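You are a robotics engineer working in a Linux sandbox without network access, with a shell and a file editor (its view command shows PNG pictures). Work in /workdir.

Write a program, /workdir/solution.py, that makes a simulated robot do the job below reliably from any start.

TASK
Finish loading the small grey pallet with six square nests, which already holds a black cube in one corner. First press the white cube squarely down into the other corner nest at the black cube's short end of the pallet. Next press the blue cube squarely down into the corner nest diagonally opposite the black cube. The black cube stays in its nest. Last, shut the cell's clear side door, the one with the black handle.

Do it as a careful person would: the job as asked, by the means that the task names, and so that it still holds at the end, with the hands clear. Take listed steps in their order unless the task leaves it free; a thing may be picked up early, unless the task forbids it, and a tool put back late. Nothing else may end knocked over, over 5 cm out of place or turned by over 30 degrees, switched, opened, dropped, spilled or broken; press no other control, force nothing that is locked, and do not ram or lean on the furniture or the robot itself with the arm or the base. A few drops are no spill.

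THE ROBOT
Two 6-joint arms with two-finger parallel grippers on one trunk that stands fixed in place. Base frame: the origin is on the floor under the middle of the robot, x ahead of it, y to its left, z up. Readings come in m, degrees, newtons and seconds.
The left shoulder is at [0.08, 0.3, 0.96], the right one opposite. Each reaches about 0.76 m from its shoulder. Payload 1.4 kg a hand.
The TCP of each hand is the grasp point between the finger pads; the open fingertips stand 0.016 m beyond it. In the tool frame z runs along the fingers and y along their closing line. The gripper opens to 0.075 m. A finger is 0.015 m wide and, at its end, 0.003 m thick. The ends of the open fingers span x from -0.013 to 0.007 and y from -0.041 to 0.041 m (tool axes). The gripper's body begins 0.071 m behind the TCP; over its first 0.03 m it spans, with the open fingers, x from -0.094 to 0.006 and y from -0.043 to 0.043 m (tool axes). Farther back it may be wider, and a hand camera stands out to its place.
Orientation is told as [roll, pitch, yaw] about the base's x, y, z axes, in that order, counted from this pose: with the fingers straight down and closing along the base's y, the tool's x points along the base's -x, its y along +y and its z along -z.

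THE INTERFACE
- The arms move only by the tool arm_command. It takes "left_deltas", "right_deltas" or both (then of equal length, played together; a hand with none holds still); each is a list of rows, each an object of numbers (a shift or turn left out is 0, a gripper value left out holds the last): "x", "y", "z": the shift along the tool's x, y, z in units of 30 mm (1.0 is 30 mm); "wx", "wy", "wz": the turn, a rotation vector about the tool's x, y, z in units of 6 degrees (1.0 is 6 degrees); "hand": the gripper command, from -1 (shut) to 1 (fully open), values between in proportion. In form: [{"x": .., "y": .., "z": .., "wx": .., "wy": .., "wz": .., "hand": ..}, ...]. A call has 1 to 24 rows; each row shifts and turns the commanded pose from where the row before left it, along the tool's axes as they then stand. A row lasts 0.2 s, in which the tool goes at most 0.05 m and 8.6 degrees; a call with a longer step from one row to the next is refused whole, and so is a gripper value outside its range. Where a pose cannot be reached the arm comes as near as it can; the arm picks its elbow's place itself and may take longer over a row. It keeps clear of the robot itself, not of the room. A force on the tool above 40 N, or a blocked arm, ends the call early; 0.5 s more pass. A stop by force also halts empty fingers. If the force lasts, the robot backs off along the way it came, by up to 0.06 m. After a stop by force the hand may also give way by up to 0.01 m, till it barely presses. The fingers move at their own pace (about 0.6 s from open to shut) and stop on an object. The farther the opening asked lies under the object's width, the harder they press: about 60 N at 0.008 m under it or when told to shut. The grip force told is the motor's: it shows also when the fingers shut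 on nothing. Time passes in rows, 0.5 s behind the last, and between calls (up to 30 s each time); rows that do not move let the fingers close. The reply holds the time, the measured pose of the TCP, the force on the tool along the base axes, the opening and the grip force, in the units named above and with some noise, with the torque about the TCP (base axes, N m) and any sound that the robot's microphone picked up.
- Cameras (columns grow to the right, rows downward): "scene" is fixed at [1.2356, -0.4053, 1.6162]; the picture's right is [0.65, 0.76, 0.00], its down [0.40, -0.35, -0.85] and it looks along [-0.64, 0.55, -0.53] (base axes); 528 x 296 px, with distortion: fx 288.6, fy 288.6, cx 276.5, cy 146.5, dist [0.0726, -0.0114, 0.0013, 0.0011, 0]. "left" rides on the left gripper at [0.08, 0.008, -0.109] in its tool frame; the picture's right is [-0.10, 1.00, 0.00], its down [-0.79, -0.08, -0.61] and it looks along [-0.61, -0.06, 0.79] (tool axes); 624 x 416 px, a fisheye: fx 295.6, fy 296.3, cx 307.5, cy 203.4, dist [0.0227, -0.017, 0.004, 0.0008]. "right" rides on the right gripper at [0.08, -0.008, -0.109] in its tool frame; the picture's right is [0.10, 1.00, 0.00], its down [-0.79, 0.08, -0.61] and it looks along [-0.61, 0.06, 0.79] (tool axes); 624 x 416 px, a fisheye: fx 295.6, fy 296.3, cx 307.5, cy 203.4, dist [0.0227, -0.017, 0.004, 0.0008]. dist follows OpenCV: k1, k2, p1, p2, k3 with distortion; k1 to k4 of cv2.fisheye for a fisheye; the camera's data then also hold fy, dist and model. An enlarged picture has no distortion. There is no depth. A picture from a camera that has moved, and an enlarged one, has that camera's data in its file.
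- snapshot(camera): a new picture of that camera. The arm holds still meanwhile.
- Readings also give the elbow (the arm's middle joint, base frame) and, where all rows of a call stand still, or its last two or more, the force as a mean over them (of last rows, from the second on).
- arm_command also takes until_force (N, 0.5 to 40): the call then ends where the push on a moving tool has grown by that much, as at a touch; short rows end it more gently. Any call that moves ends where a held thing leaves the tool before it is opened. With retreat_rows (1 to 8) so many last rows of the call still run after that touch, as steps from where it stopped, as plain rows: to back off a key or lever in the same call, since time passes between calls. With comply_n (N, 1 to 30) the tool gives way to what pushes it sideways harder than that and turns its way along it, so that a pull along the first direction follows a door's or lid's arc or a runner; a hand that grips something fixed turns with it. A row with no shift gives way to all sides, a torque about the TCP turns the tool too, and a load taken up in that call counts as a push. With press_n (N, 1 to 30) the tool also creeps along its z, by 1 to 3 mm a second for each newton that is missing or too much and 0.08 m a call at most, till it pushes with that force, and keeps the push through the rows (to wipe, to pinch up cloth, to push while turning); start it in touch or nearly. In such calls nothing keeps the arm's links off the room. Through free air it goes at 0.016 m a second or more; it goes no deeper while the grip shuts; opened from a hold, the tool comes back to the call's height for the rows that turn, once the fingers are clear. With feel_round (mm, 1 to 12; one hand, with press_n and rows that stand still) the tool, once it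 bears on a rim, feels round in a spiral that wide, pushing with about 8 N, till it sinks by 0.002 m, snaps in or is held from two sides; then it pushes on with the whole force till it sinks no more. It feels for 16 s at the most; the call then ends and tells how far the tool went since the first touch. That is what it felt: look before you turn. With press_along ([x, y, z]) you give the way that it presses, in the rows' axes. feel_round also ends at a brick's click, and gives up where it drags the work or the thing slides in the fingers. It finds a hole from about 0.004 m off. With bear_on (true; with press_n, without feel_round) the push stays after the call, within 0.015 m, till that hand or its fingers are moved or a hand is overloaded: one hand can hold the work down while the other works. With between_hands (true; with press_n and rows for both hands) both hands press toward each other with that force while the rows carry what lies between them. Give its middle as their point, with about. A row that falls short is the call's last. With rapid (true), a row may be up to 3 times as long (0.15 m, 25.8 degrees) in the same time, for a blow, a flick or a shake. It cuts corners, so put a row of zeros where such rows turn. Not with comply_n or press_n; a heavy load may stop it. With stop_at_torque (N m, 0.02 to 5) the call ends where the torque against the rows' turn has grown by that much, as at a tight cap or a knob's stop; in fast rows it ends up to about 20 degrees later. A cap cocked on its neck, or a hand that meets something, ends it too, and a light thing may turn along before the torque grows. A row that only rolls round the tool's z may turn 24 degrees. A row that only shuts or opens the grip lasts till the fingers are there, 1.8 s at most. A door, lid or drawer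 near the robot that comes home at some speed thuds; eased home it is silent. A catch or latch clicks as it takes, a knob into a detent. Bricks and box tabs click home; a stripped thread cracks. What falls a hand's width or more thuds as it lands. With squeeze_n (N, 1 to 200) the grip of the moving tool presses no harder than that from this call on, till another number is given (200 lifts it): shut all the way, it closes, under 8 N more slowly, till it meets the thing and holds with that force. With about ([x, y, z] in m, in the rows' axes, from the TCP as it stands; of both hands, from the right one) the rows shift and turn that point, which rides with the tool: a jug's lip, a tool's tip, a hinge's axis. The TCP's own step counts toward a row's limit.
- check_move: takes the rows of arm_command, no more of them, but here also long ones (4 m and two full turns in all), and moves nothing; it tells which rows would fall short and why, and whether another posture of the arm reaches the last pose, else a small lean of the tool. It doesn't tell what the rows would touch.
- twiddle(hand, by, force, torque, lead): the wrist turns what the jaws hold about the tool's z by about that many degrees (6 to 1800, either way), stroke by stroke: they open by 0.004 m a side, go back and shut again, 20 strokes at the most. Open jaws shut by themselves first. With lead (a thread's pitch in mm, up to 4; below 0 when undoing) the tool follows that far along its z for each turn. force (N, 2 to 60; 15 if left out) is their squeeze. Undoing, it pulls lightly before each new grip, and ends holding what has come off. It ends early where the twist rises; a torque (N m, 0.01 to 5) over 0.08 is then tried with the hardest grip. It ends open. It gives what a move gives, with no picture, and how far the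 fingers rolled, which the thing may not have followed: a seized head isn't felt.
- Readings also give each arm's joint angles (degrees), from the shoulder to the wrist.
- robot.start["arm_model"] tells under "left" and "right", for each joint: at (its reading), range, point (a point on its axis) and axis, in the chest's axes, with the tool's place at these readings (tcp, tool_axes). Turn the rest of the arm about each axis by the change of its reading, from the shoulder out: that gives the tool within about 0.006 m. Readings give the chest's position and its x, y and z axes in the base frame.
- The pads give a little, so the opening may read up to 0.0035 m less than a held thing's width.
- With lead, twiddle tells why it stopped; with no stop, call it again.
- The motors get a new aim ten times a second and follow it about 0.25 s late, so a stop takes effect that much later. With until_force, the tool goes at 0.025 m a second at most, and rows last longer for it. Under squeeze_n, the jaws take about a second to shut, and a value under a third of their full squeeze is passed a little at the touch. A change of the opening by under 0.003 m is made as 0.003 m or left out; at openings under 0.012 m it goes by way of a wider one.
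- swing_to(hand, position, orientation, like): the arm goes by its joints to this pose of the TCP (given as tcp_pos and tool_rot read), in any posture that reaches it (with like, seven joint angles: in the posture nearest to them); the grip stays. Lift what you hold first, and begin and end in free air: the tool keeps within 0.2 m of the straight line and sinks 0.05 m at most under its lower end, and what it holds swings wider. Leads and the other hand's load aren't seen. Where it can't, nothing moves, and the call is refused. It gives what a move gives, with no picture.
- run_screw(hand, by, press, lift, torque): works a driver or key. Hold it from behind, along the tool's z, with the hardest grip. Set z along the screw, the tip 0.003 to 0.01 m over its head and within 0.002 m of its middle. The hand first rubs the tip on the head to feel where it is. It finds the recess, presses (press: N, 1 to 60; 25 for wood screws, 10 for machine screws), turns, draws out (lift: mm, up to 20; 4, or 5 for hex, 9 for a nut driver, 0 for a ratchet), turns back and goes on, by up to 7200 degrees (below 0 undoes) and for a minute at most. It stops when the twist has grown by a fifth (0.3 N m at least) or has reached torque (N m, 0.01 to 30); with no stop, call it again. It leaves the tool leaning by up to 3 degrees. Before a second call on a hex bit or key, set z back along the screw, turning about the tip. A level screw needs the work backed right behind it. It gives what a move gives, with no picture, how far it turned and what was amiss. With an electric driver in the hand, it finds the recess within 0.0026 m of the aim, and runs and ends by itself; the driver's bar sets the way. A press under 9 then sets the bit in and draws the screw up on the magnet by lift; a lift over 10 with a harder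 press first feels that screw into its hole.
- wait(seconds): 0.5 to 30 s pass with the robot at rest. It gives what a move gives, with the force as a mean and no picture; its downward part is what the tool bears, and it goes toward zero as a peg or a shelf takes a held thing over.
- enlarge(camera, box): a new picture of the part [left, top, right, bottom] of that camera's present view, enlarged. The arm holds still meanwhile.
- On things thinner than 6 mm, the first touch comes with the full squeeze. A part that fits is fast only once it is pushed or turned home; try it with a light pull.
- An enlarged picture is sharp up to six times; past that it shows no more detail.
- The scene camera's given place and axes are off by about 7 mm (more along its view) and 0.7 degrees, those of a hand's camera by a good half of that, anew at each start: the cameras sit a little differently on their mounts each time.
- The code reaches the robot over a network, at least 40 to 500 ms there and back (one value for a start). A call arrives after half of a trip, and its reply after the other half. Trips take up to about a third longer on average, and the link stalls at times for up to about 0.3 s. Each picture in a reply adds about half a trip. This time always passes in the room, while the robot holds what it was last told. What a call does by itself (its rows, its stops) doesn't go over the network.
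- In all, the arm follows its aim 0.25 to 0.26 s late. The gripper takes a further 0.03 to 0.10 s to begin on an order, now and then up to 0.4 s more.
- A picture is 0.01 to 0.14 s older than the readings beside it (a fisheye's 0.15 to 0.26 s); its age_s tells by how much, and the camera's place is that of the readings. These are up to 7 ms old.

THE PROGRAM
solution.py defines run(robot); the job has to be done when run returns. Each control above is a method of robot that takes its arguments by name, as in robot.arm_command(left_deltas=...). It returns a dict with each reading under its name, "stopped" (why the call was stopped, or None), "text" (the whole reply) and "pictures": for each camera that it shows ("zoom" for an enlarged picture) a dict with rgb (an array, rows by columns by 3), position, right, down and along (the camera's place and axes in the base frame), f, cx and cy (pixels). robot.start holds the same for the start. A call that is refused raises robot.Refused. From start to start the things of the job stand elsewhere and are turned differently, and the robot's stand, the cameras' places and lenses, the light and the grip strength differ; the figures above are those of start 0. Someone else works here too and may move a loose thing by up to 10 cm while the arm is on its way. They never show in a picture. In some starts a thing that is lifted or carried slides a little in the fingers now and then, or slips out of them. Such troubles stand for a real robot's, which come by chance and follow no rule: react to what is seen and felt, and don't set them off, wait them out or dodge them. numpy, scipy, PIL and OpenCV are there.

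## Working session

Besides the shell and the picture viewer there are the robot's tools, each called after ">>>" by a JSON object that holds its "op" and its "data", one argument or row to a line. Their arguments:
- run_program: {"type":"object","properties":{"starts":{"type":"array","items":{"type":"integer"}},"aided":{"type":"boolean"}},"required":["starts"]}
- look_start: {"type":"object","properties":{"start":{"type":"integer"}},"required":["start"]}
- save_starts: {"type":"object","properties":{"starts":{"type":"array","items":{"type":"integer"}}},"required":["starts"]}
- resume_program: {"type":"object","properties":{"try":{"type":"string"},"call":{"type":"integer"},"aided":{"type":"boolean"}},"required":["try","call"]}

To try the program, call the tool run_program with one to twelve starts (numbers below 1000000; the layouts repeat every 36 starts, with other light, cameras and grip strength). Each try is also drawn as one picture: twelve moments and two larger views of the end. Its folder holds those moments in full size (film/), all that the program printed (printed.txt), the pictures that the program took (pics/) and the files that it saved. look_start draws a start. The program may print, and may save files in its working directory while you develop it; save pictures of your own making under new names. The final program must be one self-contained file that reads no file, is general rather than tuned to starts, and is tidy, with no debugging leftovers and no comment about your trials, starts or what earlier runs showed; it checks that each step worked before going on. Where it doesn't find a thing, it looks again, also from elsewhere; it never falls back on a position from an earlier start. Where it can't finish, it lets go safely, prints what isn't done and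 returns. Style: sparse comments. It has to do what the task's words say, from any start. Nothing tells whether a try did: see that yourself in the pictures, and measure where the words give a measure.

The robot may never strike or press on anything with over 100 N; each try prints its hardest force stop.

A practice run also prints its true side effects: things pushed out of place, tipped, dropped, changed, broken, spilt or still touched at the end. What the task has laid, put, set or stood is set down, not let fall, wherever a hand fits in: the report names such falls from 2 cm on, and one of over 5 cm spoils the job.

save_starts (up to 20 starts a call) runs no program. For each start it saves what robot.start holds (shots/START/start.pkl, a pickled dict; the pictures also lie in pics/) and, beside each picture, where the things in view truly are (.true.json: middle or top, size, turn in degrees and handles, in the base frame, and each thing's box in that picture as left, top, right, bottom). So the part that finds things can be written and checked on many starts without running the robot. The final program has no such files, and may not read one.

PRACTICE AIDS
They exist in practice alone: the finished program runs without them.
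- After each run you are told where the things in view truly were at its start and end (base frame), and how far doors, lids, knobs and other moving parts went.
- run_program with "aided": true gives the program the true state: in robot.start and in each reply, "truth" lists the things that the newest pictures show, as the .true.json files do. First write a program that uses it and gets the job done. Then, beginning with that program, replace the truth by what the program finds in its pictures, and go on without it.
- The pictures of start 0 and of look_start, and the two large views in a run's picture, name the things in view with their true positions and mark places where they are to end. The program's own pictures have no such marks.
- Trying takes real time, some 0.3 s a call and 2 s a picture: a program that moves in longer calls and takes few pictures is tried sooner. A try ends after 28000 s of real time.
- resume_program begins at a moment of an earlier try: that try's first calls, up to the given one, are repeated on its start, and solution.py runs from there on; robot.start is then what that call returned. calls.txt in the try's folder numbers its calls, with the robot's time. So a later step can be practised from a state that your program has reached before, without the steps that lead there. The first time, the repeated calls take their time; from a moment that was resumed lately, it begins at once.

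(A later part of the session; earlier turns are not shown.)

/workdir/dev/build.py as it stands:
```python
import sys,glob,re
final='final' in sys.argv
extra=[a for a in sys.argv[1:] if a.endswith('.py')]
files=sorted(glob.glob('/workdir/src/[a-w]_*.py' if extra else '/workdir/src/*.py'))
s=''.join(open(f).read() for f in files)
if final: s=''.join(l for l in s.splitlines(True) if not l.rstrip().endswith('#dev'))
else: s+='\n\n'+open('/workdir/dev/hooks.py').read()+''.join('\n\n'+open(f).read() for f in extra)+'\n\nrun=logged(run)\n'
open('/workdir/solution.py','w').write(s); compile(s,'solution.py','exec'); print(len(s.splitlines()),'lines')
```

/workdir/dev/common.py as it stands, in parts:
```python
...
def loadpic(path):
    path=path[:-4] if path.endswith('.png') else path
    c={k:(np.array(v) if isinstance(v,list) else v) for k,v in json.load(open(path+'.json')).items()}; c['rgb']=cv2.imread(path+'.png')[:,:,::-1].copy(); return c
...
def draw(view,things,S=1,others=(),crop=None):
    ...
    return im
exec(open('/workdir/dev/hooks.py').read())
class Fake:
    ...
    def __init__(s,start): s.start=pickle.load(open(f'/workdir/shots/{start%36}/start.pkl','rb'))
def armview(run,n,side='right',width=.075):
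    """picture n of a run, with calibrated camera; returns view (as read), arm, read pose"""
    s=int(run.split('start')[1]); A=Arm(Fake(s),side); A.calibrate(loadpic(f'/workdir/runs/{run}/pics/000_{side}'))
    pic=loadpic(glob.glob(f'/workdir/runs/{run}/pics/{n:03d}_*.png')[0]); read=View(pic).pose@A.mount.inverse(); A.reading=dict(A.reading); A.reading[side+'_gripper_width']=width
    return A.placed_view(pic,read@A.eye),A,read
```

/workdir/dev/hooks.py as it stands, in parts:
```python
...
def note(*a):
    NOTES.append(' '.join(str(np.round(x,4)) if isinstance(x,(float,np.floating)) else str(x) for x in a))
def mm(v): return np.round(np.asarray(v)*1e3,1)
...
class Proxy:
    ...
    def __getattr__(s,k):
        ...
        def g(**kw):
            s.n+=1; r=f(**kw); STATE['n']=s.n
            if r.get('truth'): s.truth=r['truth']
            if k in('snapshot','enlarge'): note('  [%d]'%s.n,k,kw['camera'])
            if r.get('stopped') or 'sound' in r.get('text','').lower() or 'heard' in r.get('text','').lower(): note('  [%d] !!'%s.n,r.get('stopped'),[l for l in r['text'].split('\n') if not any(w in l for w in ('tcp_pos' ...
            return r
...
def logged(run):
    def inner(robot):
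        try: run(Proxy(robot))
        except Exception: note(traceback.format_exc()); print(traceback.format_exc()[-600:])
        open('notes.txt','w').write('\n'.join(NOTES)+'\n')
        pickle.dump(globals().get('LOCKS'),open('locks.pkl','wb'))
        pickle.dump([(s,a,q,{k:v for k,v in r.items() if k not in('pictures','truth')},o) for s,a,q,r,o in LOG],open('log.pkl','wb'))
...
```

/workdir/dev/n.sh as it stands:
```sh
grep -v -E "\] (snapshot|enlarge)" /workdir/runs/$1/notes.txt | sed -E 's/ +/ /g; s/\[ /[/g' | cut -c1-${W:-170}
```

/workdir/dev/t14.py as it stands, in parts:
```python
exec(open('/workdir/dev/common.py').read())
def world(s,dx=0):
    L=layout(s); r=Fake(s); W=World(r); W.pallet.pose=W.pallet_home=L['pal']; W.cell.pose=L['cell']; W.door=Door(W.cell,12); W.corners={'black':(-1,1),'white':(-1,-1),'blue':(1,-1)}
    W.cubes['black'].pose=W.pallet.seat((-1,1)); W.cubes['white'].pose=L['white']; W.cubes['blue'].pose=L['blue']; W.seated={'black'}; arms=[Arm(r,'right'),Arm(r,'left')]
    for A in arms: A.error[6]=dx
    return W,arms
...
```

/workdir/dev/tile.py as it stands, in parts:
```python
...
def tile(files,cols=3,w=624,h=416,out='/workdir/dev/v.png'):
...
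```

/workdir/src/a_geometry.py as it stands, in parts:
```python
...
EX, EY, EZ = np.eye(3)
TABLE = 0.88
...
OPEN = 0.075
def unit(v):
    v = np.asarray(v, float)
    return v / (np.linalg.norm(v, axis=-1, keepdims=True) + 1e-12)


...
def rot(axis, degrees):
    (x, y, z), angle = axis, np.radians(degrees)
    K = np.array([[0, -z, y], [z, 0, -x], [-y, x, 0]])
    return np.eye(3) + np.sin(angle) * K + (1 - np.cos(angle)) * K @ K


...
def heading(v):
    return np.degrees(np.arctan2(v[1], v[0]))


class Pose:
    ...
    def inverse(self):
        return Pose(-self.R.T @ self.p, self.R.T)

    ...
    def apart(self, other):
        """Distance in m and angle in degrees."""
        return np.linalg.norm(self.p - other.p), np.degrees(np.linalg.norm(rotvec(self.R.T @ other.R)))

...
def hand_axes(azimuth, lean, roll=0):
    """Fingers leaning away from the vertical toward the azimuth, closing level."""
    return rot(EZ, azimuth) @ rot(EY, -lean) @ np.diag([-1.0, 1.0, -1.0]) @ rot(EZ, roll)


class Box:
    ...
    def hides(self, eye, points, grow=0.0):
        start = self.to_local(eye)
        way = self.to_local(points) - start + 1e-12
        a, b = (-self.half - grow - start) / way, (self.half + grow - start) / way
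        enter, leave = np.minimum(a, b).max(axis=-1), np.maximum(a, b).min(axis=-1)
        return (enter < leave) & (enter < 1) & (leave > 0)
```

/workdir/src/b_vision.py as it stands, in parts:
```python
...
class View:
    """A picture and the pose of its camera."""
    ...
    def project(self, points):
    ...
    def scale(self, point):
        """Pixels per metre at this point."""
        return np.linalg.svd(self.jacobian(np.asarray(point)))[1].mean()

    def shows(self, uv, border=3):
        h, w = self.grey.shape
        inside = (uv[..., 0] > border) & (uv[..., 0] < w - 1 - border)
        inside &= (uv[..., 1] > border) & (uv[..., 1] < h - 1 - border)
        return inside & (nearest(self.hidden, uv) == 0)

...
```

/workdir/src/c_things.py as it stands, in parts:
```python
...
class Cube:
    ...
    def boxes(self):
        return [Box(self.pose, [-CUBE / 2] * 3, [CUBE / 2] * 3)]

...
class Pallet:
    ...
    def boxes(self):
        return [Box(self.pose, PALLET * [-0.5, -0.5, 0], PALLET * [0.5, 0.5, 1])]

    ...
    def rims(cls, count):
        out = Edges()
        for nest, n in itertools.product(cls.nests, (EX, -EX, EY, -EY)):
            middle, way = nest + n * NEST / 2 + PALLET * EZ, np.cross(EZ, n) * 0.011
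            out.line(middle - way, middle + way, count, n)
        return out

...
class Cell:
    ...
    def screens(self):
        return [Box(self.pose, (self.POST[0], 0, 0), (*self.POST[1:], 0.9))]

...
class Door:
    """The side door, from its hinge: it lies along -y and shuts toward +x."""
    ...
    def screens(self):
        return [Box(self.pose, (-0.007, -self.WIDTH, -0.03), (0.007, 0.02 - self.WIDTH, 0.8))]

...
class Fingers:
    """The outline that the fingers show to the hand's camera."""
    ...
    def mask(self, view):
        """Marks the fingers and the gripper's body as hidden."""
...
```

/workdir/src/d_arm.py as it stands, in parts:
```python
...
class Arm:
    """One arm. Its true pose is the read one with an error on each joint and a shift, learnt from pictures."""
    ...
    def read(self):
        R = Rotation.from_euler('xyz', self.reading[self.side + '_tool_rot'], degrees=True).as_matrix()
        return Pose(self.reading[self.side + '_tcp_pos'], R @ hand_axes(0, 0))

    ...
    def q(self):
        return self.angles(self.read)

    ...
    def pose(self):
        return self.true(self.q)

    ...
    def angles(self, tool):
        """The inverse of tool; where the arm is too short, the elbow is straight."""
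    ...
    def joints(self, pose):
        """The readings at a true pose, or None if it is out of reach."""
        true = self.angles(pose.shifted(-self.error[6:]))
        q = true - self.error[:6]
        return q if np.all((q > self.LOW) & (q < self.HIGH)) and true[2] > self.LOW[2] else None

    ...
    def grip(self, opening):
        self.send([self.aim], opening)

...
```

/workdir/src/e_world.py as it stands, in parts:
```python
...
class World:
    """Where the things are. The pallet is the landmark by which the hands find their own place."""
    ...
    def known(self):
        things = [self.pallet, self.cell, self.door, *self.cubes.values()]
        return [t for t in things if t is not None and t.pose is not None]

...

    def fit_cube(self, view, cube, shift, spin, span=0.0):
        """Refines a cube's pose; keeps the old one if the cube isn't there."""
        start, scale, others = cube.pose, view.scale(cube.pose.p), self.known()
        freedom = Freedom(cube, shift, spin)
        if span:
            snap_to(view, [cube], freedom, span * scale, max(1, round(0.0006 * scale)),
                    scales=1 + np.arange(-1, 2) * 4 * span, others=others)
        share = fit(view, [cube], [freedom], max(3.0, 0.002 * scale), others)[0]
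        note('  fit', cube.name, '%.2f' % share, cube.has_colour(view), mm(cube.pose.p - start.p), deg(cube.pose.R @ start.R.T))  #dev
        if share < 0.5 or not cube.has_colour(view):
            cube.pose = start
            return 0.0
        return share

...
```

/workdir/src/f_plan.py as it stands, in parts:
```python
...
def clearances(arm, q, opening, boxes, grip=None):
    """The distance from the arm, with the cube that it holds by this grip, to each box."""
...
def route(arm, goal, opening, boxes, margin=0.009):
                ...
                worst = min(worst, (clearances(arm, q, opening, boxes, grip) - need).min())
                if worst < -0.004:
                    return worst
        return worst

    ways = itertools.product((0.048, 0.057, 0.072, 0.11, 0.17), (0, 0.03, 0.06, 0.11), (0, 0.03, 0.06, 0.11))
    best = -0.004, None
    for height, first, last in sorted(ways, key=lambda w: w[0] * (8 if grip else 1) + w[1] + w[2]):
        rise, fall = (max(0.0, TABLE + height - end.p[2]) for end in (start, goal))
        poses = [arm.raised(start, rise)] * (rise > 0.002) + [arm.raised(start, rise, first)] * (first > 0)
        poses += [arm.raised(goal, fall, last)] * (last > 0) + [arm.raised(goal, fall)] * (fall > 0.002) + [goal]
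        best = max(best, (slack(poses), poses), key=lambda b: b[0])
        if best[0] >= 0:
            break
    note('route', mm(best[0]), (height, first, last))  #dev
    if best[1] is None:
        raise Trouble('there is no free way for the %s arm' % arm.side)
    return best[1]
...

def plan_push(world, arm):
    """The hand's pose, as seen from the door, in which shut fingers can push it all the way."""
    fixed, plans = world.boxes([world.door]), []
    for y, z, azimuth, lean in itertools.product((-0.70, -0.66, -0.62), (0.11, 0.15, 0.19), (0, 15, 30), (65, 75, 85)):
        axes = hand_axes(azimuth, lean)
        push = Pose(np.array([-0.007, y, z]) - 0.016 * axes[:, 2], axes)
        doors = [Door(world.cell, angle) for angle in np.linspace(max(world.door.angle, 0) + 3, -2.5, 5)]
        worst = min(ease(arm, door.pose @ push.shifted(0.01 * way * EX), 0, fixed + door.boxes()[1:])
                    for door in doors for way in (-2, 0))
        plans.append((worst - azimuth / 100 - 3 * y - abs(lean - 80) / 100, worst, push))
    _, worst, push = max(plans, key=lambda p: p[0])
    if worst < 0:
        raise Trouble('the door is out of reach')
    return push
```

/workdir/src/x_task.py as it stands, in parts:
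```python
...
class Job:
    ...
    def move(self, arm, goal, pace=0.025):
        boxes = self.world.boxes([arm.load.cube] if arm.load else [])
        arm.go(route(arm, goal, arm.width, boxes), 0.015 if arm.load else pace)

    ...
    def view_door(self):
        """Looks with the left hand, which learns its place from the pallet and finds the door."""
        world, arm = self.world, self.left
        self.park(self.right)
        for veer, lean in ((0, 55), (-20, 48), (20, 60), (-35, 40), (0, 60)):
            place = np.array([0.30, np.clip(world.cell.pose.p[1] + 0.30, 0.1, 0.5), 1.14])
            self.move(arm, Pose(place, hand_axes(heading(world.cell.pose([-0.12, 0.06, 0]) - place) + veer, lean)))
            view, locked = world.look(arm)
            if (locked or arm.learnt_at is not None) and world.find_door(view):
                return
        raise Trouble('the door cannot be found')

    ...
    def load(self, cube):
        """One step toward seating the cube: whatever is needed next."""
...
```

>>> {"op": "run_program", "data": {
  "starts": [20]
}}

```text
start 20: the program ran to its end; ended at 32 s after 21 calls; force stops 0; side effects: cube white is still touched; picture: runs/014_start20/film.png
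truly, at the start (base frame, m): cube middle [0.566, 0.006, 0.892], turned 34.0 degrees; pallet front left nest top [0.561, -0.081, 0.885], turned -45.0 degrees; cube middle [0.703, -0.253, 0.892], turned 105.0 degrees; pallet front right nest top [0.62, -0.141, 0.885], turned -45.0 degrees; clear guard door middle [0.797, 0.41, 1.258], turned to 12.0 degrees (shut 0.0, open 95.0); cube pallet middle [0.605, -0.096, 0.886], turned -45.0 degrees; cube middle [0.59, -0.052, 0.897], turned -45.0 degrees; pen drawer middle [0.698, -0.177, 0.64], slid to 0.0 (shut 0.0, open 0.4)
truly, at the end (base frame, m): cube middle [0.565, 0.008, 0.893], turned 33.0 degrees; pallet front left nest top [0.561, -0.081, 0.885], turned -45.0 degrees; cube middle [0.703, -0.253, 0.892], turned 105.0 degrees; pallet front right nest top [0.62, -0.141, 0.885], turned -45.0 degrees; clear guard door middle [0.797, 0.41, 1.258], turned to 12.0 degrees (shut 0.0, open 95.0); cube middle [0.59, -0.052, 0.897], turned -45.0 degrees; cube pallet middle [0.605, -0.096, 0.886], turned -45.0 degrees; wavy contour stand middle [0.794, 0.011, 1.019], turned -90.0 degrees; wavy rear clamp lever middle [0.795, 0.04, 0.894], turned to -0.0 degrees (shut 0.0, open 90.0); wavy front clamp lever middle [0.795, -0.031, 0.894], turned to -0.0 degrees (shut 0.0, open 90.0); spiral front clamp lever middle [0.831, 0.075, 0.894], turned to -0.0 degrees (shut 0.0, open 90.0); spiral contour stand middle [0.829, 0.117, 1.029], turned -90.0 degrees; spiral rear clamp lever middle [0.831, 0.146, 0.894], turned to -0.0 degrees (shut 0.0, open 90.0); pen drawer middle [0.698, -0.177, 0.64], slid to 0.0 (shut 0.0, open 0.4); pen middle [0.949, -0.017, 0.894], turned 152.0 degrees
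truly, parts that move: clear guard door turns from 0 (shut) to 95 (open) degrees: 12 at the start, 12 to 12 on the way, 12 at the end; pen drawer slides from 0 (shut) to 400 (open) mm: 0 at the start, 0 to 0 on the way, 0 at the end; wavy front clamp lever turns from 0 (shut) to 90 (open) degrees: -0 at the start, -0 to -0 on the way, -0 at the end; wavy rear clamp lever turns from 0 (shut) to 90 (open) degrees: -0 at the start, -0 to -0 on the way, -0 at the end; spiral front clamp lever turns from 0 (shut) to 90 (open) degrees: -0 at the start, -0 to -0 on the way, -0 at the end; spiral rear clamp lever turns from 0 (shut) to 90 (open) degrees: -0 at the start, -0 to -0 on the way, -0 at the end
  ~~~~~~~~~~~^^^^^^^^^^^^^^^^
  File "solution.py", line 1365, in insert
    self.move(arm, arm.raised(above(0), 0.028))
    ~~~~~~~~~^^^^^^^^^^^^^^^^^^^^^^^^^^^^^^^^^^
  File "solution.py", line 1255, in move
    arm.go(route(arm, goal, arm.width, boxes), 0.015 if arm.load else pace)
           ~~~~~^^^^^^^^^^^^^^^^^^^^^^^^^^^^^
  File "solution.py", line 1115, in route
    poses = [arm.raised(start, rise)] * (rise > 0.002) + [arm.raised(start, rise, first)] * (first > 0)
            ~~~~~~~~~~~~~~~~~~~~~~~~~~^~~~~~~~~~~~~~~~
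TypeError: can't multiply sequence by non-int of type 'numpy.bool'
```

```bash
cd /workdir && python3 - <<'E'
def sub(f,a,b):
    s=open('/workdir/'+f).read(); assert s.count(a)==1,(f,a,s.count(a)); open('/workdir/'+f,'w').write(s.replace(a,b))
sub('src/f_plan.py','''        rise, fall = (max(0.0, TABLE + height - end.p[2]) for end in (start, goal))
''','''        rise, fall = (max(0.0, float(TABLE + height - end.p[2])) for end in (start, goal))
''')
E
cat > dev/sub.py <<'E'
def sub(f,a,b):
    s=open('/workdir/src/'+f).read(); assert s.count(a)==1,(f,a,s.count(a)); open('/workdir/src/'+f,'w').write(s.replace(a,b))
E
python3 dev/build.py; dev/n.sh 014_start20 | head -40
```

```text
1527 lines
calibrate left 0.9875 [3.2 -1.4 5.5]
calibrate right 0.9 [-3.8 0.2 7.2]
search pallet [0.97 0.63 0.55 0.64 0.65 0.61 0.58 0.43] [612.4 -82.6 884.9] 135.5281
route 147.3 (0.048, 0, 0)
 lock 0.88 d [3.5 0.8 -14. ] [-1.9 6.7 1. ] spread 12.0 4
black [0. 0. 0. 0.]
cell [0.99 0.45 0.58 0.49 0.43] [583.2 88.4 880. ] -44.4213
route 96.9 (0.048, 0, 0)
 lock 0.91 d [-1.2 0.5 -2.8] [0.1 0.5 -0.1] spread 2.9 0.5
black [0. 0. 0. 0.]
cell [0.92 0.56 0.22 0.65 0.35] [582.5 88.1 880. ] -44.2221
route 122.4 (0.048, 0, 0)
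 lock 0.95 d [2.2 0. 0.8] [0. -0.2 0.2] spread 2.8 0.5
black [0. 0.82 0. 0. ]
cell [0.97 0.67 0.52 0.64 0.32] [582.5 88.1 880. ] -44.4061
 fit white 0.98 True [0.5 -0.5 -0.1] [0. 0. -5.]
 fit white 0.45 True [-0.3 1.2 0.9] [4.1 -1.6 -1.8]
 fit white 0.31 True [-1. 1.9 0.6] [1. -4.4 3. ]
 fit white 0.32 True [-1.2 0.6 1.2] [-0.8 -5.9 1.7]
 fit white 0.33 True [0.9 -0.7 1.8] [-0.3 -2.8 0.8]
 fit white 0.25 True [-0.6 1.4 0.4] [3.9 -2. -2.3]
 fit white 0.48 True [-0.4 -0.5 -1.7] [-1.8 2.7 3.2]
 fit white 0.26 True [-0.2 1. 0.1] [1.6 -3.2 0.9]
 fit blue 0.00 False [0. 0. 0.] [0. 0. 0.]
 fit blue 0.85 True [1.7 0.1 -0.4] [0. -0. -4.2]
 fit blue 0.00 False [0. 0. 0.] [0. 0. 0.]
 fit blue 0.35 False [-0.2 -0.4 -0.8] [1. 0.2 -1.5]
 fit blue 0.27 False [0.5 -0.4 0.9] [0.2 -0.3 -3.3]
 fit blue 0.39 False [-0.5 -0.4 -0.4] [-0. -0. 1.5]
 fit blue 0.28 False [0.6 -0.3 0.6] [1.5 0.9 -3. ]
 fit blue 0.26 False [-0. -0.1 0.6] [1. 0.4 -3.2]
== plan white (4.4, array([-3.4, -0. , 14.2]), np.float64(46.0))
route 24.8 (0.048, 0, 0)
 lock 0.94 d [2. -3.3 1.4] [-0.2 0.2 -0.4] spread 4.6 0.6
 fit white 0.96 True [-0.2 -0.2 -0. ] [0. -0. -1.3]
take 0.018 miss [-18.8 -16.8 44.6] [-0.1 0.1 1. ] trim [0. 0. 0. 0. 0. 0.]
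 lock 0.94 d [0.6 1.6 2.4] [0. -0.3 0.1] spread 2.6 0.4
 fit white 0.75 True [-0.1 0.3 -0.1] [-0. -0. 0.6]
 fit white 0.91 True [0.4 0.6 1.1] [0.1 0. 0.5]
take 0 miss [-0.8 2. 18.3] [0.3 0. -0.7] trim [-0.01 -0.11 -0.22 0.19 -0.51 -0.02]
```

>>> {"op": "run_program", "data": {
  "starts": [20]
}}

```text
start 20: the program ran to its end; ended at 83 s after 63 calls; force stops 0; side effects: none; picture: runs/015_start20/film.png
truly, at the start (base frame, m): cube middle [0.566, 0.006, 0.892], turned 34.0 degrees; pallet front left nest top [0.561, -0.081, 0.885], turned -45.0 degrees; cube middle [0.703, -0.253, 0.892], turned 105.0 degrees; pallet front right nest top [0.62, -0.141, 0.885], turned -45.0 degrees; clear guard door middle [0.797, 0.41, 1.258], turned to 12.0 degrees (shut 0.0, open 95.0); cube pallet middle [0.605, -0.096, 0.886], turned -45.0 degrees; cube middle [0.59, -0.052, 0.897], turned -45.0 degrees; pen drawer middle [0.698, -0.177, 0.64], slid to 0.0 (shut 0.0, open 0.4)
truly, at the end (base frame, m): cube middle [0.561, -0.083, 0.897], turned 45.0 degrees; pallet front left nest top [0.561, -0.081, 0.885], turned -45.0 degrees; cube middle [0.621, -0.141, 0.897], turned 136.0 degrees; pallet front right nest top [0.62, -0.141, 0.885], turned -45.0 degrees; clear guard door middle [0.797, 0.41, 1.258], turned to 12.0 degrees (shut 0.0, open 95.0); cube pallet middle [0.605, -0.096, 0.886], turned -45.0 degrees
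truly, parts that move: clear guard door turns from 0 (shut) to 95 (open) degrees: 12 at the start, 12 to 12 on the way, 12 at the end; pen drawer slides from 0 (shut) to 400 (open) mm: 0 at the start, 0 to 0 on the way, 0 at the end; wavy front clamp lever turns from 0 (shut) to 90 (open) degrees: -0 at the start, -0 to -0 on the way, -0 at the end; wavy rear clamp lever turns from 0 (shut) to 90 (open) degrees: -0 at the start, -0 to -0 on the way, -0 at the end; spiral front clamp lever turns from 0 (shut) to 90 (open) degrees: -0 at the start, -0 to -0 on the way, -0 at the end; spiral rear clamp lever turns from 0 (shut) to 90 (open) degrees: -0 at the start, -0 to -0 on the way, -0 at the end; cube drawer slides from 0 (shut) to 400 (open) mm: 0 at the start, 0 to 0 on the way, 0 at the end
Trying again: a place is out of reach
Trying again: a place is out of reach
Trying again: a place is out of reach
Trying again: a place is out of reach
Trying again: a place is out of reach
Trying again: a place is out of reach
Trying again: a place is out of reach
Trying again: a place is out of reach
Trying again: a place is out of reach
Not done.
```

```bash
cd /workdir && dev/n.sh 015_start20 | tail -n +41 | head -120; ls runs/015_start20/pics | head -30
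```

```text
 fit white 0.81 True [-0.4 2.6 -1.4] [0.6 -1.1 -0.7]
 fit white 0.49 True [-2.1 1.4 3.2] [-0.2 2. 0.3]
 fit white 0.77 True [-1. 2.1 -3.4] [0.4 -2. -0.8]
 fit white 0.47 True [-0.9 2.3 2.2] [-0.1 -0.2 -0.3]
 fit white 0.45 True [-1. 2.2 -4.5] [1.7 -0.9 -0.9]
route 0.1 (0.048, 0, 0.06)
 lock 0.92 d [2. -0.3 -2.8] [0.3 0.3 -0.2] spread 3.4 0.5
 fit white 0.72 True [0.1 0.1 0.3] [-0.7 0.2 -0. ]
miss [0.9 -2.2 23.2] 2.3 grip [-5.8 -0.6 14.6] F [-9.7 -3.8 -1.6] trim [-0.11 -0.13 -0.02 0.23 -0.41 -0.44]
 lock 0.88 d [0.6 0. 0.1] [0. 0.1 -0. ] spread 2.3 0.4
 fit white 0.72 True [0. 0. -0.] [-0.2 0.1 -0.1]
miss [-0.5 -0.8 11. ] 0.8 grip [-5.9 -0.6 14.7] F [1.8 -0.2 2.5] trim [-0.11 -0.18 0.13 -0.18 -0.27 -0.14]
 lock 0.97 d [-0.4 0.7 0.3] [-0.1 0. -0. ] spread 2.2 0.4
 fit white 0.43 True [0.1 -0.2 -0.3] [0. -0.2 0.2]
 fit white 0.33 True [-0.2 -0.7 0.8] [2. -1.7 0.4]
 fit white 0.47 True [-0.1 -0.4 -0.1] [-0.7 0.6 0.1]
 fit white 0.57 True [-0. -0.3 -3.3] [0.3 -0.6 -0. ]
 fit white 0.61 True [-0. -0.2 1.5] [-3.8 2.1 -0. ]
 fit white 0.60 True [-0.6 -1. -4.7] [1. -1.7 -0. ]
 fit white 0.31 True [0.2 -0.3 0.1] [-0.7 -0.6 0. ]
 fit white 0.47 True [-0.6 -1. -6. ] [1.1 -1.3 0.4]
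miss [-3.2 -0.7 -1.5] 3.4 grip [-8.5 -0.5 16.8] F [0.7 0. 2.5] trim [-0.11 -0.18 0.13 -0.18 -0.27 -0.14]
press [-2.7 -1.8 7.2]
 lock 0.97 d [-1.1 1.5 -1.2] [0.1 0.1 0.2] spread 2.7 0.4
 fit white 0.93 True [1.1 0.2 -0.5] [1.1 -0.6 -0. ]
 fit white 0.90 True [-0.2 -0.4 2.4] [-0.9 0.7 0.1]
 seat white [-0.8 -0.4 1.9] [-0.1 -0.2 0.1]
== plan blue (4.4, array([-4.2, 0. , 13.8]), np.float64(46.0))
route 18.3 (0.048, 0, 0)
 lock 0.97 d [-4.5 3.9 -1.8] [-0. 0.1 0.3] spread 4.8 0.6
 fit blue 1.00 True [-0. -0.2 -0.2] [0. -0. 1.1]
take 0.018 miss [-29.1 -0.5 42.4] [-0.2 0. -1.1] trim [-0.11 -0.18 0.13 -0.18 -0.27 -0.14]
 lock 0.85 d [-1.6 0. -1.6] [-0.1 -0. -0. ] spread 2.6 0.4
 fit blue 1.00 True [0.8 0.6 -0.3] [0. 0. 0.4]
 fit blue 0.76 True [1. 0.3 1.4] [-0. -0. 0.2]
take 0 miss [-4.9 1.8 13.6] [-0. 0.5 -0.5] trim [-0.36 -0.45 0.28 -0.6 -0.19 -0.34]
 fit blue 0.86 True [-0.7 -0.7 -0.7] [-0. 0. -0.2]
take 0 miss [1.7 1. 1.6] [0. -0.2 -0. ] trim [-0.41 -0.52 0.51 -0.52 -0.02 -0.52]
width 24.1
 fit blue 0.97 True [0. 0.8 1.1] [-0.7 1.9 -0.7]
route 7.6 (0.048, 0, 0)
 lock 0.91 d [5.7 -6.1 -0. ] [0.3 0.4 -0.6] spread 3.7 0.6
 fit blue 0.78 True [0.1 0.1 0. ] [-0.6 0.1 -0.1]
miss [-1.3 -7.1 25.4] 7.3 grip [-2.9 -0.5 14.5] F [11. 2.3 1.8] trim [-0.41 -0.52 0.51 -0.52 -0.02 -0.52]
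 lock 0.90 d [0.9 1.1 3.5] [-0.1 -0.3 0.1] spread 2.3 0.4
 fit blue 0.75 True [-0.1 0. 0. ] [-0.1 -0. -0. ]
miss [-0.3 -4.3 15.2] 4.3 grip [-2.9 -0.6 14.4] F [-0.5 -0.2 1.5] trim [0.02 -0.31 0.03 0.09 -0.07 -0.01]
 lock 0.90 d [-0.1 -0.4 -0.8] [-0.1 -0. 0.1] spread 2.2 0.4
 fit blue 0.62 True [0.2 -0.1 -0.1] [0.2 -0.4 0.1]
miss [-0.2 0.1 11.7] 0.2 grip [-2.8 -0.4 14.6] F [3.8 -0.3 2.1] trim [-0.02 -0.21 -0.04 0.11 -0.02 -0.03]
 lock 0.90 d [0.2 0.7 -0.2] [0.1 -0.1 0.1] spread 2.3 0.4
 fit blue 0.53 True [-0. 0. -0.] [0.2 -0.1 -0. ]
 fit blue 0.63 True [-0.4 -0.6 0.7] [1.2 -0.9 -0.2]
 fit blue 0.47 False [-0.1 -0.1 2. ] [-0.1 1.1 0.2]
 fit blue 0.57 True [-0.2 -0.4 -1.7] [0.3 -0.8 -0.2]
 fit blue 0.33 False [0. -0. -1.6] [-1.1 1.4 0.3]
 fit blue 0.53 True [-0.5 -0.7 -3.2] [0.9 -1.7 -0.1]
 fit blue 0.24 False [0.2 0. -2.5] [0. -0. 0.]
 fit blue 0.40 True [-0.5 -0.8 -4.6] [0.9 -0.7 0. ]
miss [0.4 0.2 2.9] 0.4 grip [-1.7 -0.2 14. ] F [0.7 -0.2 2.3] trim [-0.02 -0.21 -0.04 0.11 -0.02 -0.03]
press [-1. -0.3 6.3]
 lock 0.99 d [-1.5 1.6 -1.9] [-0.1 0.2 0.1] spread 2.6 0.4
 fit blue 0.90 True [1.4 0.4 -0.5] [0.7 -0.5 0.4]
 fit blue 0.92 True [-0.1 0.3 0.6] [-0.7 0.5 0.3]
 seat blue [-0.4 -1.4 0.1] [0. 0. 0.6]
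route 18.1 (0.048, 0, 0)
TROUBLE a place is out of reach
TROUBLE a place is out of reach
TROUBLE a place is out of reach
TROUBLE a place is out of reach
TROUBLE a place is out of reach
TROUBLE a place is out of reach
TROUBLE a place is out of reach
TROUBLE a place is out of reach
TROUBLE a place is out of reach
000_left.json
000_left.png
000_right.json
000_right.png
000_scene.json
000_scene.png
004_scene.json
004_scene.png
005_zoom.json
005_zoom.png
007_right.json
007_right.png
011_right.json
011_right.png
014_right.json
014_right.png
015_zoom.json
015_zoom.png
017_right.json
017_right.png
019_right.json
019_right.png
020_zoom.json
020_zoom.png
023_right.json
023_right.png
024_zoom.json
024_zoom.png
026_right.json
026_right.png
```

View /workdir/runs/015_start20/film.png

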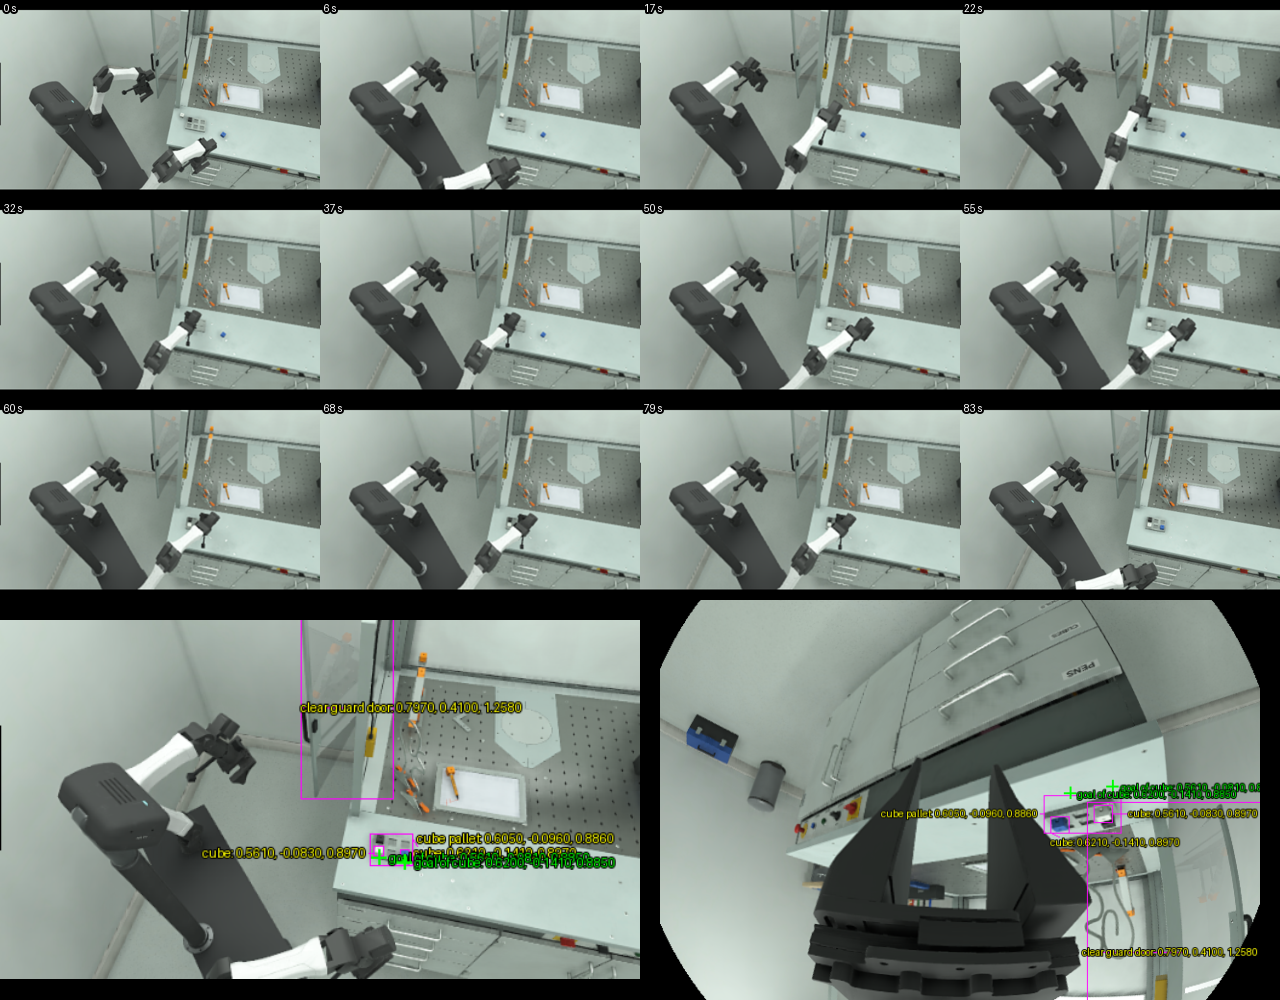

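```bash
cd /workdir && cat >> dev/hooks.py <<'E'
REC=[]
def _state(world): return {k:(None if t is None or t.pose is None else (t.pose.p,t.pose.R)) for k,t in dict(world.cubes,pallet=world.pallet,cell=world.cell,door=world.door).items()}
def _wrap():
    vo=Arm.view_of
    def view_of(self,picture):
        v=vo(self,picture); v.n=STATE.get('n'); v.hand=(v.pose.inverse()@self.pose,self.width,self.side); return v
    Arm.view_of=view_of
    def rec(name):
        f=getattr(World,name)
        def g(self,*a,**k):
            view=[x for x in a if isinstance(x,View)][0]; before=_state(self); vp=(view.pose.p,view.pose.R); r=f(self,*a,**k)
            if hasattr(view,'n'): REC.append(dict(f=name,n=view.n,cube=[x.name for x in a if isinstance(x,Cube)],hand=(view.hand[0].p,view.hand[0].R)+view.hand[1:],vp0=vp,vp=(view.pose.p,view.pose.R),before=before,after=_state(self),seated=set(self.seated),corners=self.corners,r=r,args=[x for x in a if not isinstance(x,(View,Cube,Arm))],k=k))
            return r
        setattr(World,name,g)
    for n in ('lock','fit_cube','find_black','find_cell','find_door'): rec(n)
E
python3 - <<'E'
s=open('/workdir/dev/hooks.py').read()
s=s.replace("        try: run(Proxy(robot))","        _wrap()\n        try: run(Proxy(robot))").replace("pickle.dump(globals().get('LOCKS'),open('locks.pkl','wb'))","pickle.dump(REC,open('rec.pkl','wb'))")
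s=s.replace("if k in('snapshot','enlarge'): note('  [%d]'%s.n,k,kw['camera'])","if k in('snapshot','enlarge'): note('  [%d]'%s.n,k,kw['camera']); STATE['pics']=STATE.get('pics',0)+1")
s=s.replace("v.n=STATE.get('n')","v.n=STATE.get('pics')")
open('/workdir/dev/hooks.py','w').write(s)
s=open('/workdir/dev/common.py').read()
s=s[:s.index('def armview')]+'''def recs(run): return pickle.load(open(f'/workdir/runs/{run}/rec.pkl','rb'))
def picfile(run,n): return sorted(f for f in glob.glob(f'/workdir/runs/{run}/pics/*.png') if '/000_' not in f)[n-1]
def restore(run,r,when='after'):
    v=View(loadpic(picfile(run,r['n']))); v.pose=Pose(*r['vp' if when=='after' else 'vp0']); H=v.pose@Pose(*r['hand'][:2]); Fingers(H,r['hand'][2]).mask(v); v.H=H; v.width=r['hand'][2]
    W=World(None); S={k:(None if p is None else Pose(*p)) for k,p in r[when].items()}
    W.pallet.pose,W.cell.pose=S['pallet'],S['cell']
    for k in W.cubes: W.cubes[k].pose=S[k]
    if S['door']: W.door=Door(W.cell,0); W.door.pose=S['door']
    W.seated,W.corners=set(r['seated']),r['corners']; return v,W
'''
open('/workdir/dev/common.py','w').write(s)
E
cat > dev/ov.py <<'E'
"""ov.py RUN kind [cols w h] picture numbers: overlays"""
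exec(open('/workdir/dev/common.py').read())
run,kind=sys.argv[1:3]; cols,w,h=map(int,sys.argv[3:6]); ns=list(map(int,sys.argv[6:])); R=recs(run); ims=[]
if not ns:
    for n in sorted({r['n'] for r in R}):
        rr=[r for r in R if r['n']==n]; print(n,picfile(run,n).split('/')[-1],' '.join('%s%s:%s'%(r['f'][:6],r['cube'][0][:2] if r['cube'] else '',round(r['r'],2) if isinstance(r['r'],float) else r['r']) for r in rr[:4]))
for n in ns:
    rr=[r for r in R if r['n']==n and (kind!='cube' or r['f']=='fit_cube')]
    r=max(rr,key=lambda r:r['r']) if kind=='cube' else rr[-1]; v,W=restore(run,r)
    if kind=='cube': C=W.cubes[r['cube'][0]]; S=max(1,int(400/(v.scale(C.pose.p)*.05))); im=draw(v,[C],S,W.known(),crop=v.scale(C.pose.p)*.012)
    else: im=draw(v,W.known(),2,crop=30 if kind=='crop' else None)
    im=np.ascontiguousarray(im); cv2.putText(im,str(n),(5,25),0,.8,(0,0,255),2); ims.append(im)
if ims: tile(ims,cols,w,h)
E
cat dev/tile.py; cat > dev/t17.py <<'E'
exec(open('/workdir/dev/t14.py').read().split("if __name__")[0])
for s in (20,16,30,1):
    W,(R,A)=world(s)
    for place in ([.30,0,1.14],[.34,0,1.12],[.36,0,1.1],[.38,0,1.1]):
        place=np.array(place); place[1]=np.clip(W.cell.pose.p[1]+.3,.1,.5)
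        P=Pose(place,hand_axes(heading(W.cell.pose([-.12,.06,0])-place),55)); q=A.angles(P); print(s,place,q.round(0),mm(clearances(A,q,.075,W.boxes()).min()), mm(W.cell.pose([-.12,.06,0])))
print(Fake(0).start['arm_model']['left'])
E
python3 dev/t17.py
```

```text
import cv2,numpy as np,sys
def tile(files,cols=3,w=624,h=416,out='/workdir/dev/v.png'):
    ims=[]
    for f in files:
        im=cv2.imread(f) if isinstance(f,str) else f
        s=min(w/im.shape[1],h/im.shape[0]); im=cv2.resize(im,None,fx=s,fy=s,interpolation=cv2.INTER_AREA if s<1 else cv2.INTER_CUBIC)
        c=np.zeros((h,w,3),np.uint8); c[:im.shape[0],:im.shape[1]]=im[:h,:w]
        if isinstance(f,str): cv2.putText(c,f.split('/')[-1][:-4],(5,15),0,.5,(0,0,255),1)
        ims.append(c)
    while len(ims)%cols: ims.append(np.zeros((h,w,3),np.uint8))
    cv2.imwrite(out,np.vstack([np.hstack(ims[i:i+cols]) for i in range(0,len(ims),cols)]))
if __name__=='__main__':
    tile(sys.argv[4:],int(sys.argv[1]),int(sys.argv[2]),int(sys.argv[3]))
20 [0.3    0.3755 1.14  ] [ 43. -11.  86.  91. -54.  72.] 204.4 [535.1 202.8 880. ]
20 [0.34   0.3755 1.12  ] [ 37.  -5.  86.  84. -53.  71.] 169.2 [535.1 202.8 880. ]
20 [0.36   0.3755 1.1   ] [ 35.  -2.  88.  80. -54.  72.] 154.6 [535.1 202.8 880. ]
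20 [0.38   0.3755 1.1   ] [ 33.   4.  82.  82. -54.  74.] 139.1 [535.1 202.8 880. ]
16 [0.3  0.5  1.14] [ 61.  16.  57. 113. -55.  97.] 196.9 [535.1 344.8 880. ]
16 [0.34 0.5  1.12] [ 54.  21.  55. 108. -55.  95.] 160.2 [535.1 344.8 880. ]
16 [0.36 0.5  1.1 ] [ 52.  23.  56. 105. -55.  95.] 144.8 [535.1 344.8 880. ]
16 [0.38 0.5  1.1 ] [ 49.  30.  46. 110. -55.  97.] 128.3 [535.1 344.8 880. ]
30 [0.3    0.1635 1.14  ] [-25. -30. 104.  52.  -9.   6.] 204.4 [535.1  -9.2 880. ]
30 [0.34   0.1635 1.12  ] [-18. -24. 105.  46. -19.  14.] 169.2 [535.1  -9.2 880. ]
30 [0.36   0.1635 1.1   ] [-15. -20. 108.  41. -24.  18.] 154.6 [535.1  -9.2 880. ]
30 [0.38   0.1635 1.1   ] [-12. -15. 104.  42. -29.  22.] 139.1 [535.1  -9.2 880. ]
1 [0.3    0.2345 1.14  ] [ -4. -34. 104.  57. -20.  15.] 270.5 [606.1  61.8 880. ]
1 [0.34   0.2345 1.12  ] [ -1. -27. 107.  50. -25.  19.] 232.9 [606.1  61.8 880. ]
1 [0.36   0.2345 1.1   ] [ -0. -24. 110.  45. -28.  22.] 215.9 [606.1  61.8 880. ]
1 [0.38   0.2345 1.1   ] [  1. -19. 106.  44. -30.  24.] 198.0 [606.1  61.8 880. ]
{'at': [0.32, 26.53, 0.0, 92.64, 61.48, 90.32, -0.24], 'range': [[-148.0, 173.0], [-88.0, 118.0], [0.0, 0.0], [2.0, 175.0], [-88.0, 88.0], [2.0, 178.0], [-118.0, 118.0]], 'point': [[0.06, 0.3, -0.0409], [0.08, 0.2999, 0.0], [0.08, 0.2999, 0.0], [0.1979, 0.2992, 0.2362], [0.4411, 0.2979, 0.1691], [0.4797, 0.2977, 0.0947], [0.4398, 0.2981, 0.0598]], 'axis': [[0.0, 0.0, -1.0], [0.0056, 1.0, 0.0], [0.0, 0.0, 0.0], [0.0056, 1.0, 0.0], [0.0056, 1.0, 0.0], [0.9999, -0.0056, -0.0115], [0.0115, -0.0056, 0.9999]], 'slides': [False, False, False, False, False, False, False], 'tcp': [0.3943, 0.2993, -0.0706], 'tool_axes': [[-0.9999, 0.0098, 0.0115], [0.0099, 0.9999, 0.0055], [-0.0115, 0.0056, -0.9999]]}
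```

```bash
cd /workdir && python3 - <<'E'
exec(open('dev/sub.py').read())
sub('f_plan.py','''def plan_push(world, arm):''','''def door_lookouts(world, arm):
    """Poses from which the hand's camera has both the pallet and the door's handle in view, best first."""
    view, found = arm.view_of(arm.robot.start['pictures'][arm.side]), []
    view.hidden = cv2.dilate(view.hidden, np.ones((31, 31), np.uint8))
    doors = [world.door] if world.door else [Door(world.cell, angle) for angle in (5, 15, 25)]
    boxes = world.boxes() + [box for door in doors for box in door.boxes()]
    handle = np.vstack([door.pose(Door.BAR + np.linspace(-0.07, 0.07, 5)[:, None] * EZ) for door in doors])
    pallet = world.pallet.pose(Pallet.rims(1).point)
    for swing, reach, height, veer, lean in itertools.product((-45, -30, -15, 0, 15), (0.24, 0.31, 0.38), (0.12, 0.2),
                                                              (0, -20, -40, -60), (35, 45, 55, 65)):
        pose = Pose(arm.base + rot(EZ, swing) @ [reach, 0, height], hand_axes(swing + veer, lean))
        q, view.pose = arm.joints(pose), pose @ arm.eye
        if q is not None and np.all((q > arm.LOW + 8) & (q < arm.HIGH - 8)):
            free = ~np.any([b.hides(view.pose.p, pallet) for t in doors + [world.cell] for b in t.screens()], axis=0)
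            shown = (view.shows(view.project(pallet), 35) & free).mean() + view.shows(view.project(handle), 35).mean()
            steep = unit(view.pose.p - world.pallet.pose.p)[2]
            if shown > 1.2 and clearances(arm, q, OPEN, boxes).min() > 0.045:
                found.append((3 * shown + steep - np.linalg.norm(view.pose.p - world.pallet.pose.p), pose))
    chosen = []
    for _, pose in sorted(found, key=lambda f: -f[0]):
        if len(chosen) < 5 and all(pose.apart(other)[0] > 0.06 for other in chosen):
            chosen.append(pose)
    return chosen


def plan_push(world, arm):''')
sub('x_task.py','''        for veer, lean in ((0, 55), (-20, 48), (20, 60), (-35, 40), (0, 60)):
            place = np.array([0.30, np.clip(world.cell.pose.p[1] + 0.30, 0.1, 0.5), 1.14])
            self.move(arm, Pose(place, hand_axes(heading(world.cell.pose([-0.12, 0.06, 0]) - place) + veer, lean)))
''','''        if arm.width < OPEN - 0.005:
            arm.grip(OPEN)
        for lookout in door_lookouts(world, arm):
            self.move(arm, lookout)
''')
sub('f_plan.py','''    for swing, reach, height, veer, lean in itertools.product((-45,''','''    for swing, reach, height, veer, lean in itertools.product((-45,''')
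E
cat > dev/t17.py <<'E'
exec(open('/workdir/dev/t14.py').read().split("if __name__")[0])
for s in (20,16,30,1,8,25):
    W,(R,A)=world(s)
    for d in (None,Door(W.cell,0)):
        W.door=d; t=time.time(); L=door_lookouts(W,A)
        print(s,len(L),'%.1fs'%(time.time()-t),[(mm(P.p),round(heading(P.R[:,1])-90),A.angles(P).round(0)) for P in L[:1]])
E
python3 dev/t17.py; python3 dev/build.py
```

```text
20 5 0.2s [(array([ 359.6,  219.7, 1160.3]), -15, array([-15., -22.,  95.,  52.,   0.,   0.]))]
20 5 0.2s [(array([ 389.3,  109.9, 1160.3]), -50, array([-24.,   5.,  65.,  68., -18.,  19.]))]
16 5 0.2s [(array([ 300.1,  300. , 1160. ]), 0, array([  0., -34., 100.,  60.,   0.,   0.]))]
16 5 0.1s [(array([ 328.6,  145. , 1160. ]), -30, array([-30., -12.,  82.,  66.,   0.,   0.]))]
30 5 0.2s [(array([ 299.9,  300. , 1160.1]), -40, array([ 31., -25.,  97.,  74., -59.,  52.]))]
30 5 0.2s [(array([ 328.6,   31.3, 1080.1]), -85, array([-35.,   3.,  85.,  59., -33.,  40.]))]
1 5 0.2s [(array([ 291.8,  361.9, 1159.9]), -25, array([ 46., -25.,  97.,  74., -59.,  52.]))]
1 5 0.2s [(array([ 328.7,   31.1, 1159.9]), -65, array([-39.,   5.,  65.,  68., -18.,  19.]))]
8 5 0.2s [(array([ 299.9,  300. , 1160. ]), 0, array([  0., -34., 100.,  60.,   0.,   0.]))]
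8 5 0.2s [(array([ 389.,  110., 1160.]), -50, array([-24.,   5.,  65.,  68., -18.,  19.]))]
25 5 0.2s [(array([ 291.8,  237.7, 1160. ]), -15, array([-15., -44., 111.,  48.,   0.,   0.]))]
25 5 0.2s [(array([ 389.1,  109.8, 1160. ]), -50, array([-24.,   5.,  65.,  68., -18.,  19.]))]
1569 lines
```

>>> {"op": "run_program", "data": {
  "starts": [20]
}}

```text
start 20: the program ran to its end; ended at 222 s after 156 calls; force stops 0; side effects: none; picture: runs/016_start20/film.png
truly, at the start (base frame, m): cube middle [0.566, 0.006, 0.892], turned 34.0 degrees; pallet front left nest top [0.561, -0.081, 0.885], turned -45.0 degrees; cube middle [0.703, -0.253, 0.892], turned 105.0 degrees; pallet front right nest top [0.62, -0.141, 0.885], turned -45.0 degrees; clear guard door middle [0.797, 0.41, 1.258], turned to 12.0 degrees (shut 0.0, open 95.0); cube pallet middle [0.605, -0.096, 0.886], turned -45.0 degrees; cube middle [0.59, -0.052, 0.897], turned -45.0 degrees; pen drawer middle [0.698, -0.177, 0.64], slid to 0.0 (shut 0.0, open 0.4)
truly, at the end (base frame, m): cube middle [0.562, -0.08, 0.897], turned 46.0 degrees; pallet front left nest top [0.561, -0.081, 0.885], turned -45.0 degrees; cube middle [0.638, -0.205, 0.892], turned 136.0 degrees; pallet front right nest top [0.62, -0.14, 0.885], turned -45.0 degrees; clear guard door middle [0.797, 0.41, 1.258], turned to 12.0 degrees (shut 0.0, open 95.0); cube pallet middle [0.605, -0.096, 0.886], turned -45.0 degrees
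truly, parts that move: clear guard door turns from 0 (shut) to 95 (open) degrees: 12 at the start, 12 to 12 on the way, 12 at the end; pen drawer slides from 0 (shut) to 400 (open) mm: 0 at the start, 0 to 0 on the way, 0 at the end; wavy front clamp lever turns from 0 (shut) to 90 (open) degrees: -0 at the start, -0 to -0 on the way, -0 at the end; wavy rear clamp lever turns from 0 (shut) to 90 (open) degrees: -0 at the start, -0 to -0 on the way, -0 at the end; spiral front clamp lever turns from 0 (shut) to 90 (open) degrees: -0 at the start, -0 to -0 on the way, -0 at the end; spiral rear clamp lever turns from 0 (shut) to 90 (open) degrees: -0 at the start, -0 to -0 on the way, -0 at the end; cube drawer slides from 0 (shut) to 400 (open) mm: 0 at the start, 0 to 0 on the way, 0 at the end
Trying again: the hand does not get to the blue cube
Trying again: the blue cube is not seen in the fingers
Trying again: the blue cube is not where it was
Trying again: the hand does not get to the blue cube
Trying again: the blue cube is not where it was
Trying again: the blue cube is not where it was
Trying again: the blue cube is not where it was
Trying again: the blue cube is not where it was
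Trying again: the blue cube is not where it was
Not done.
```

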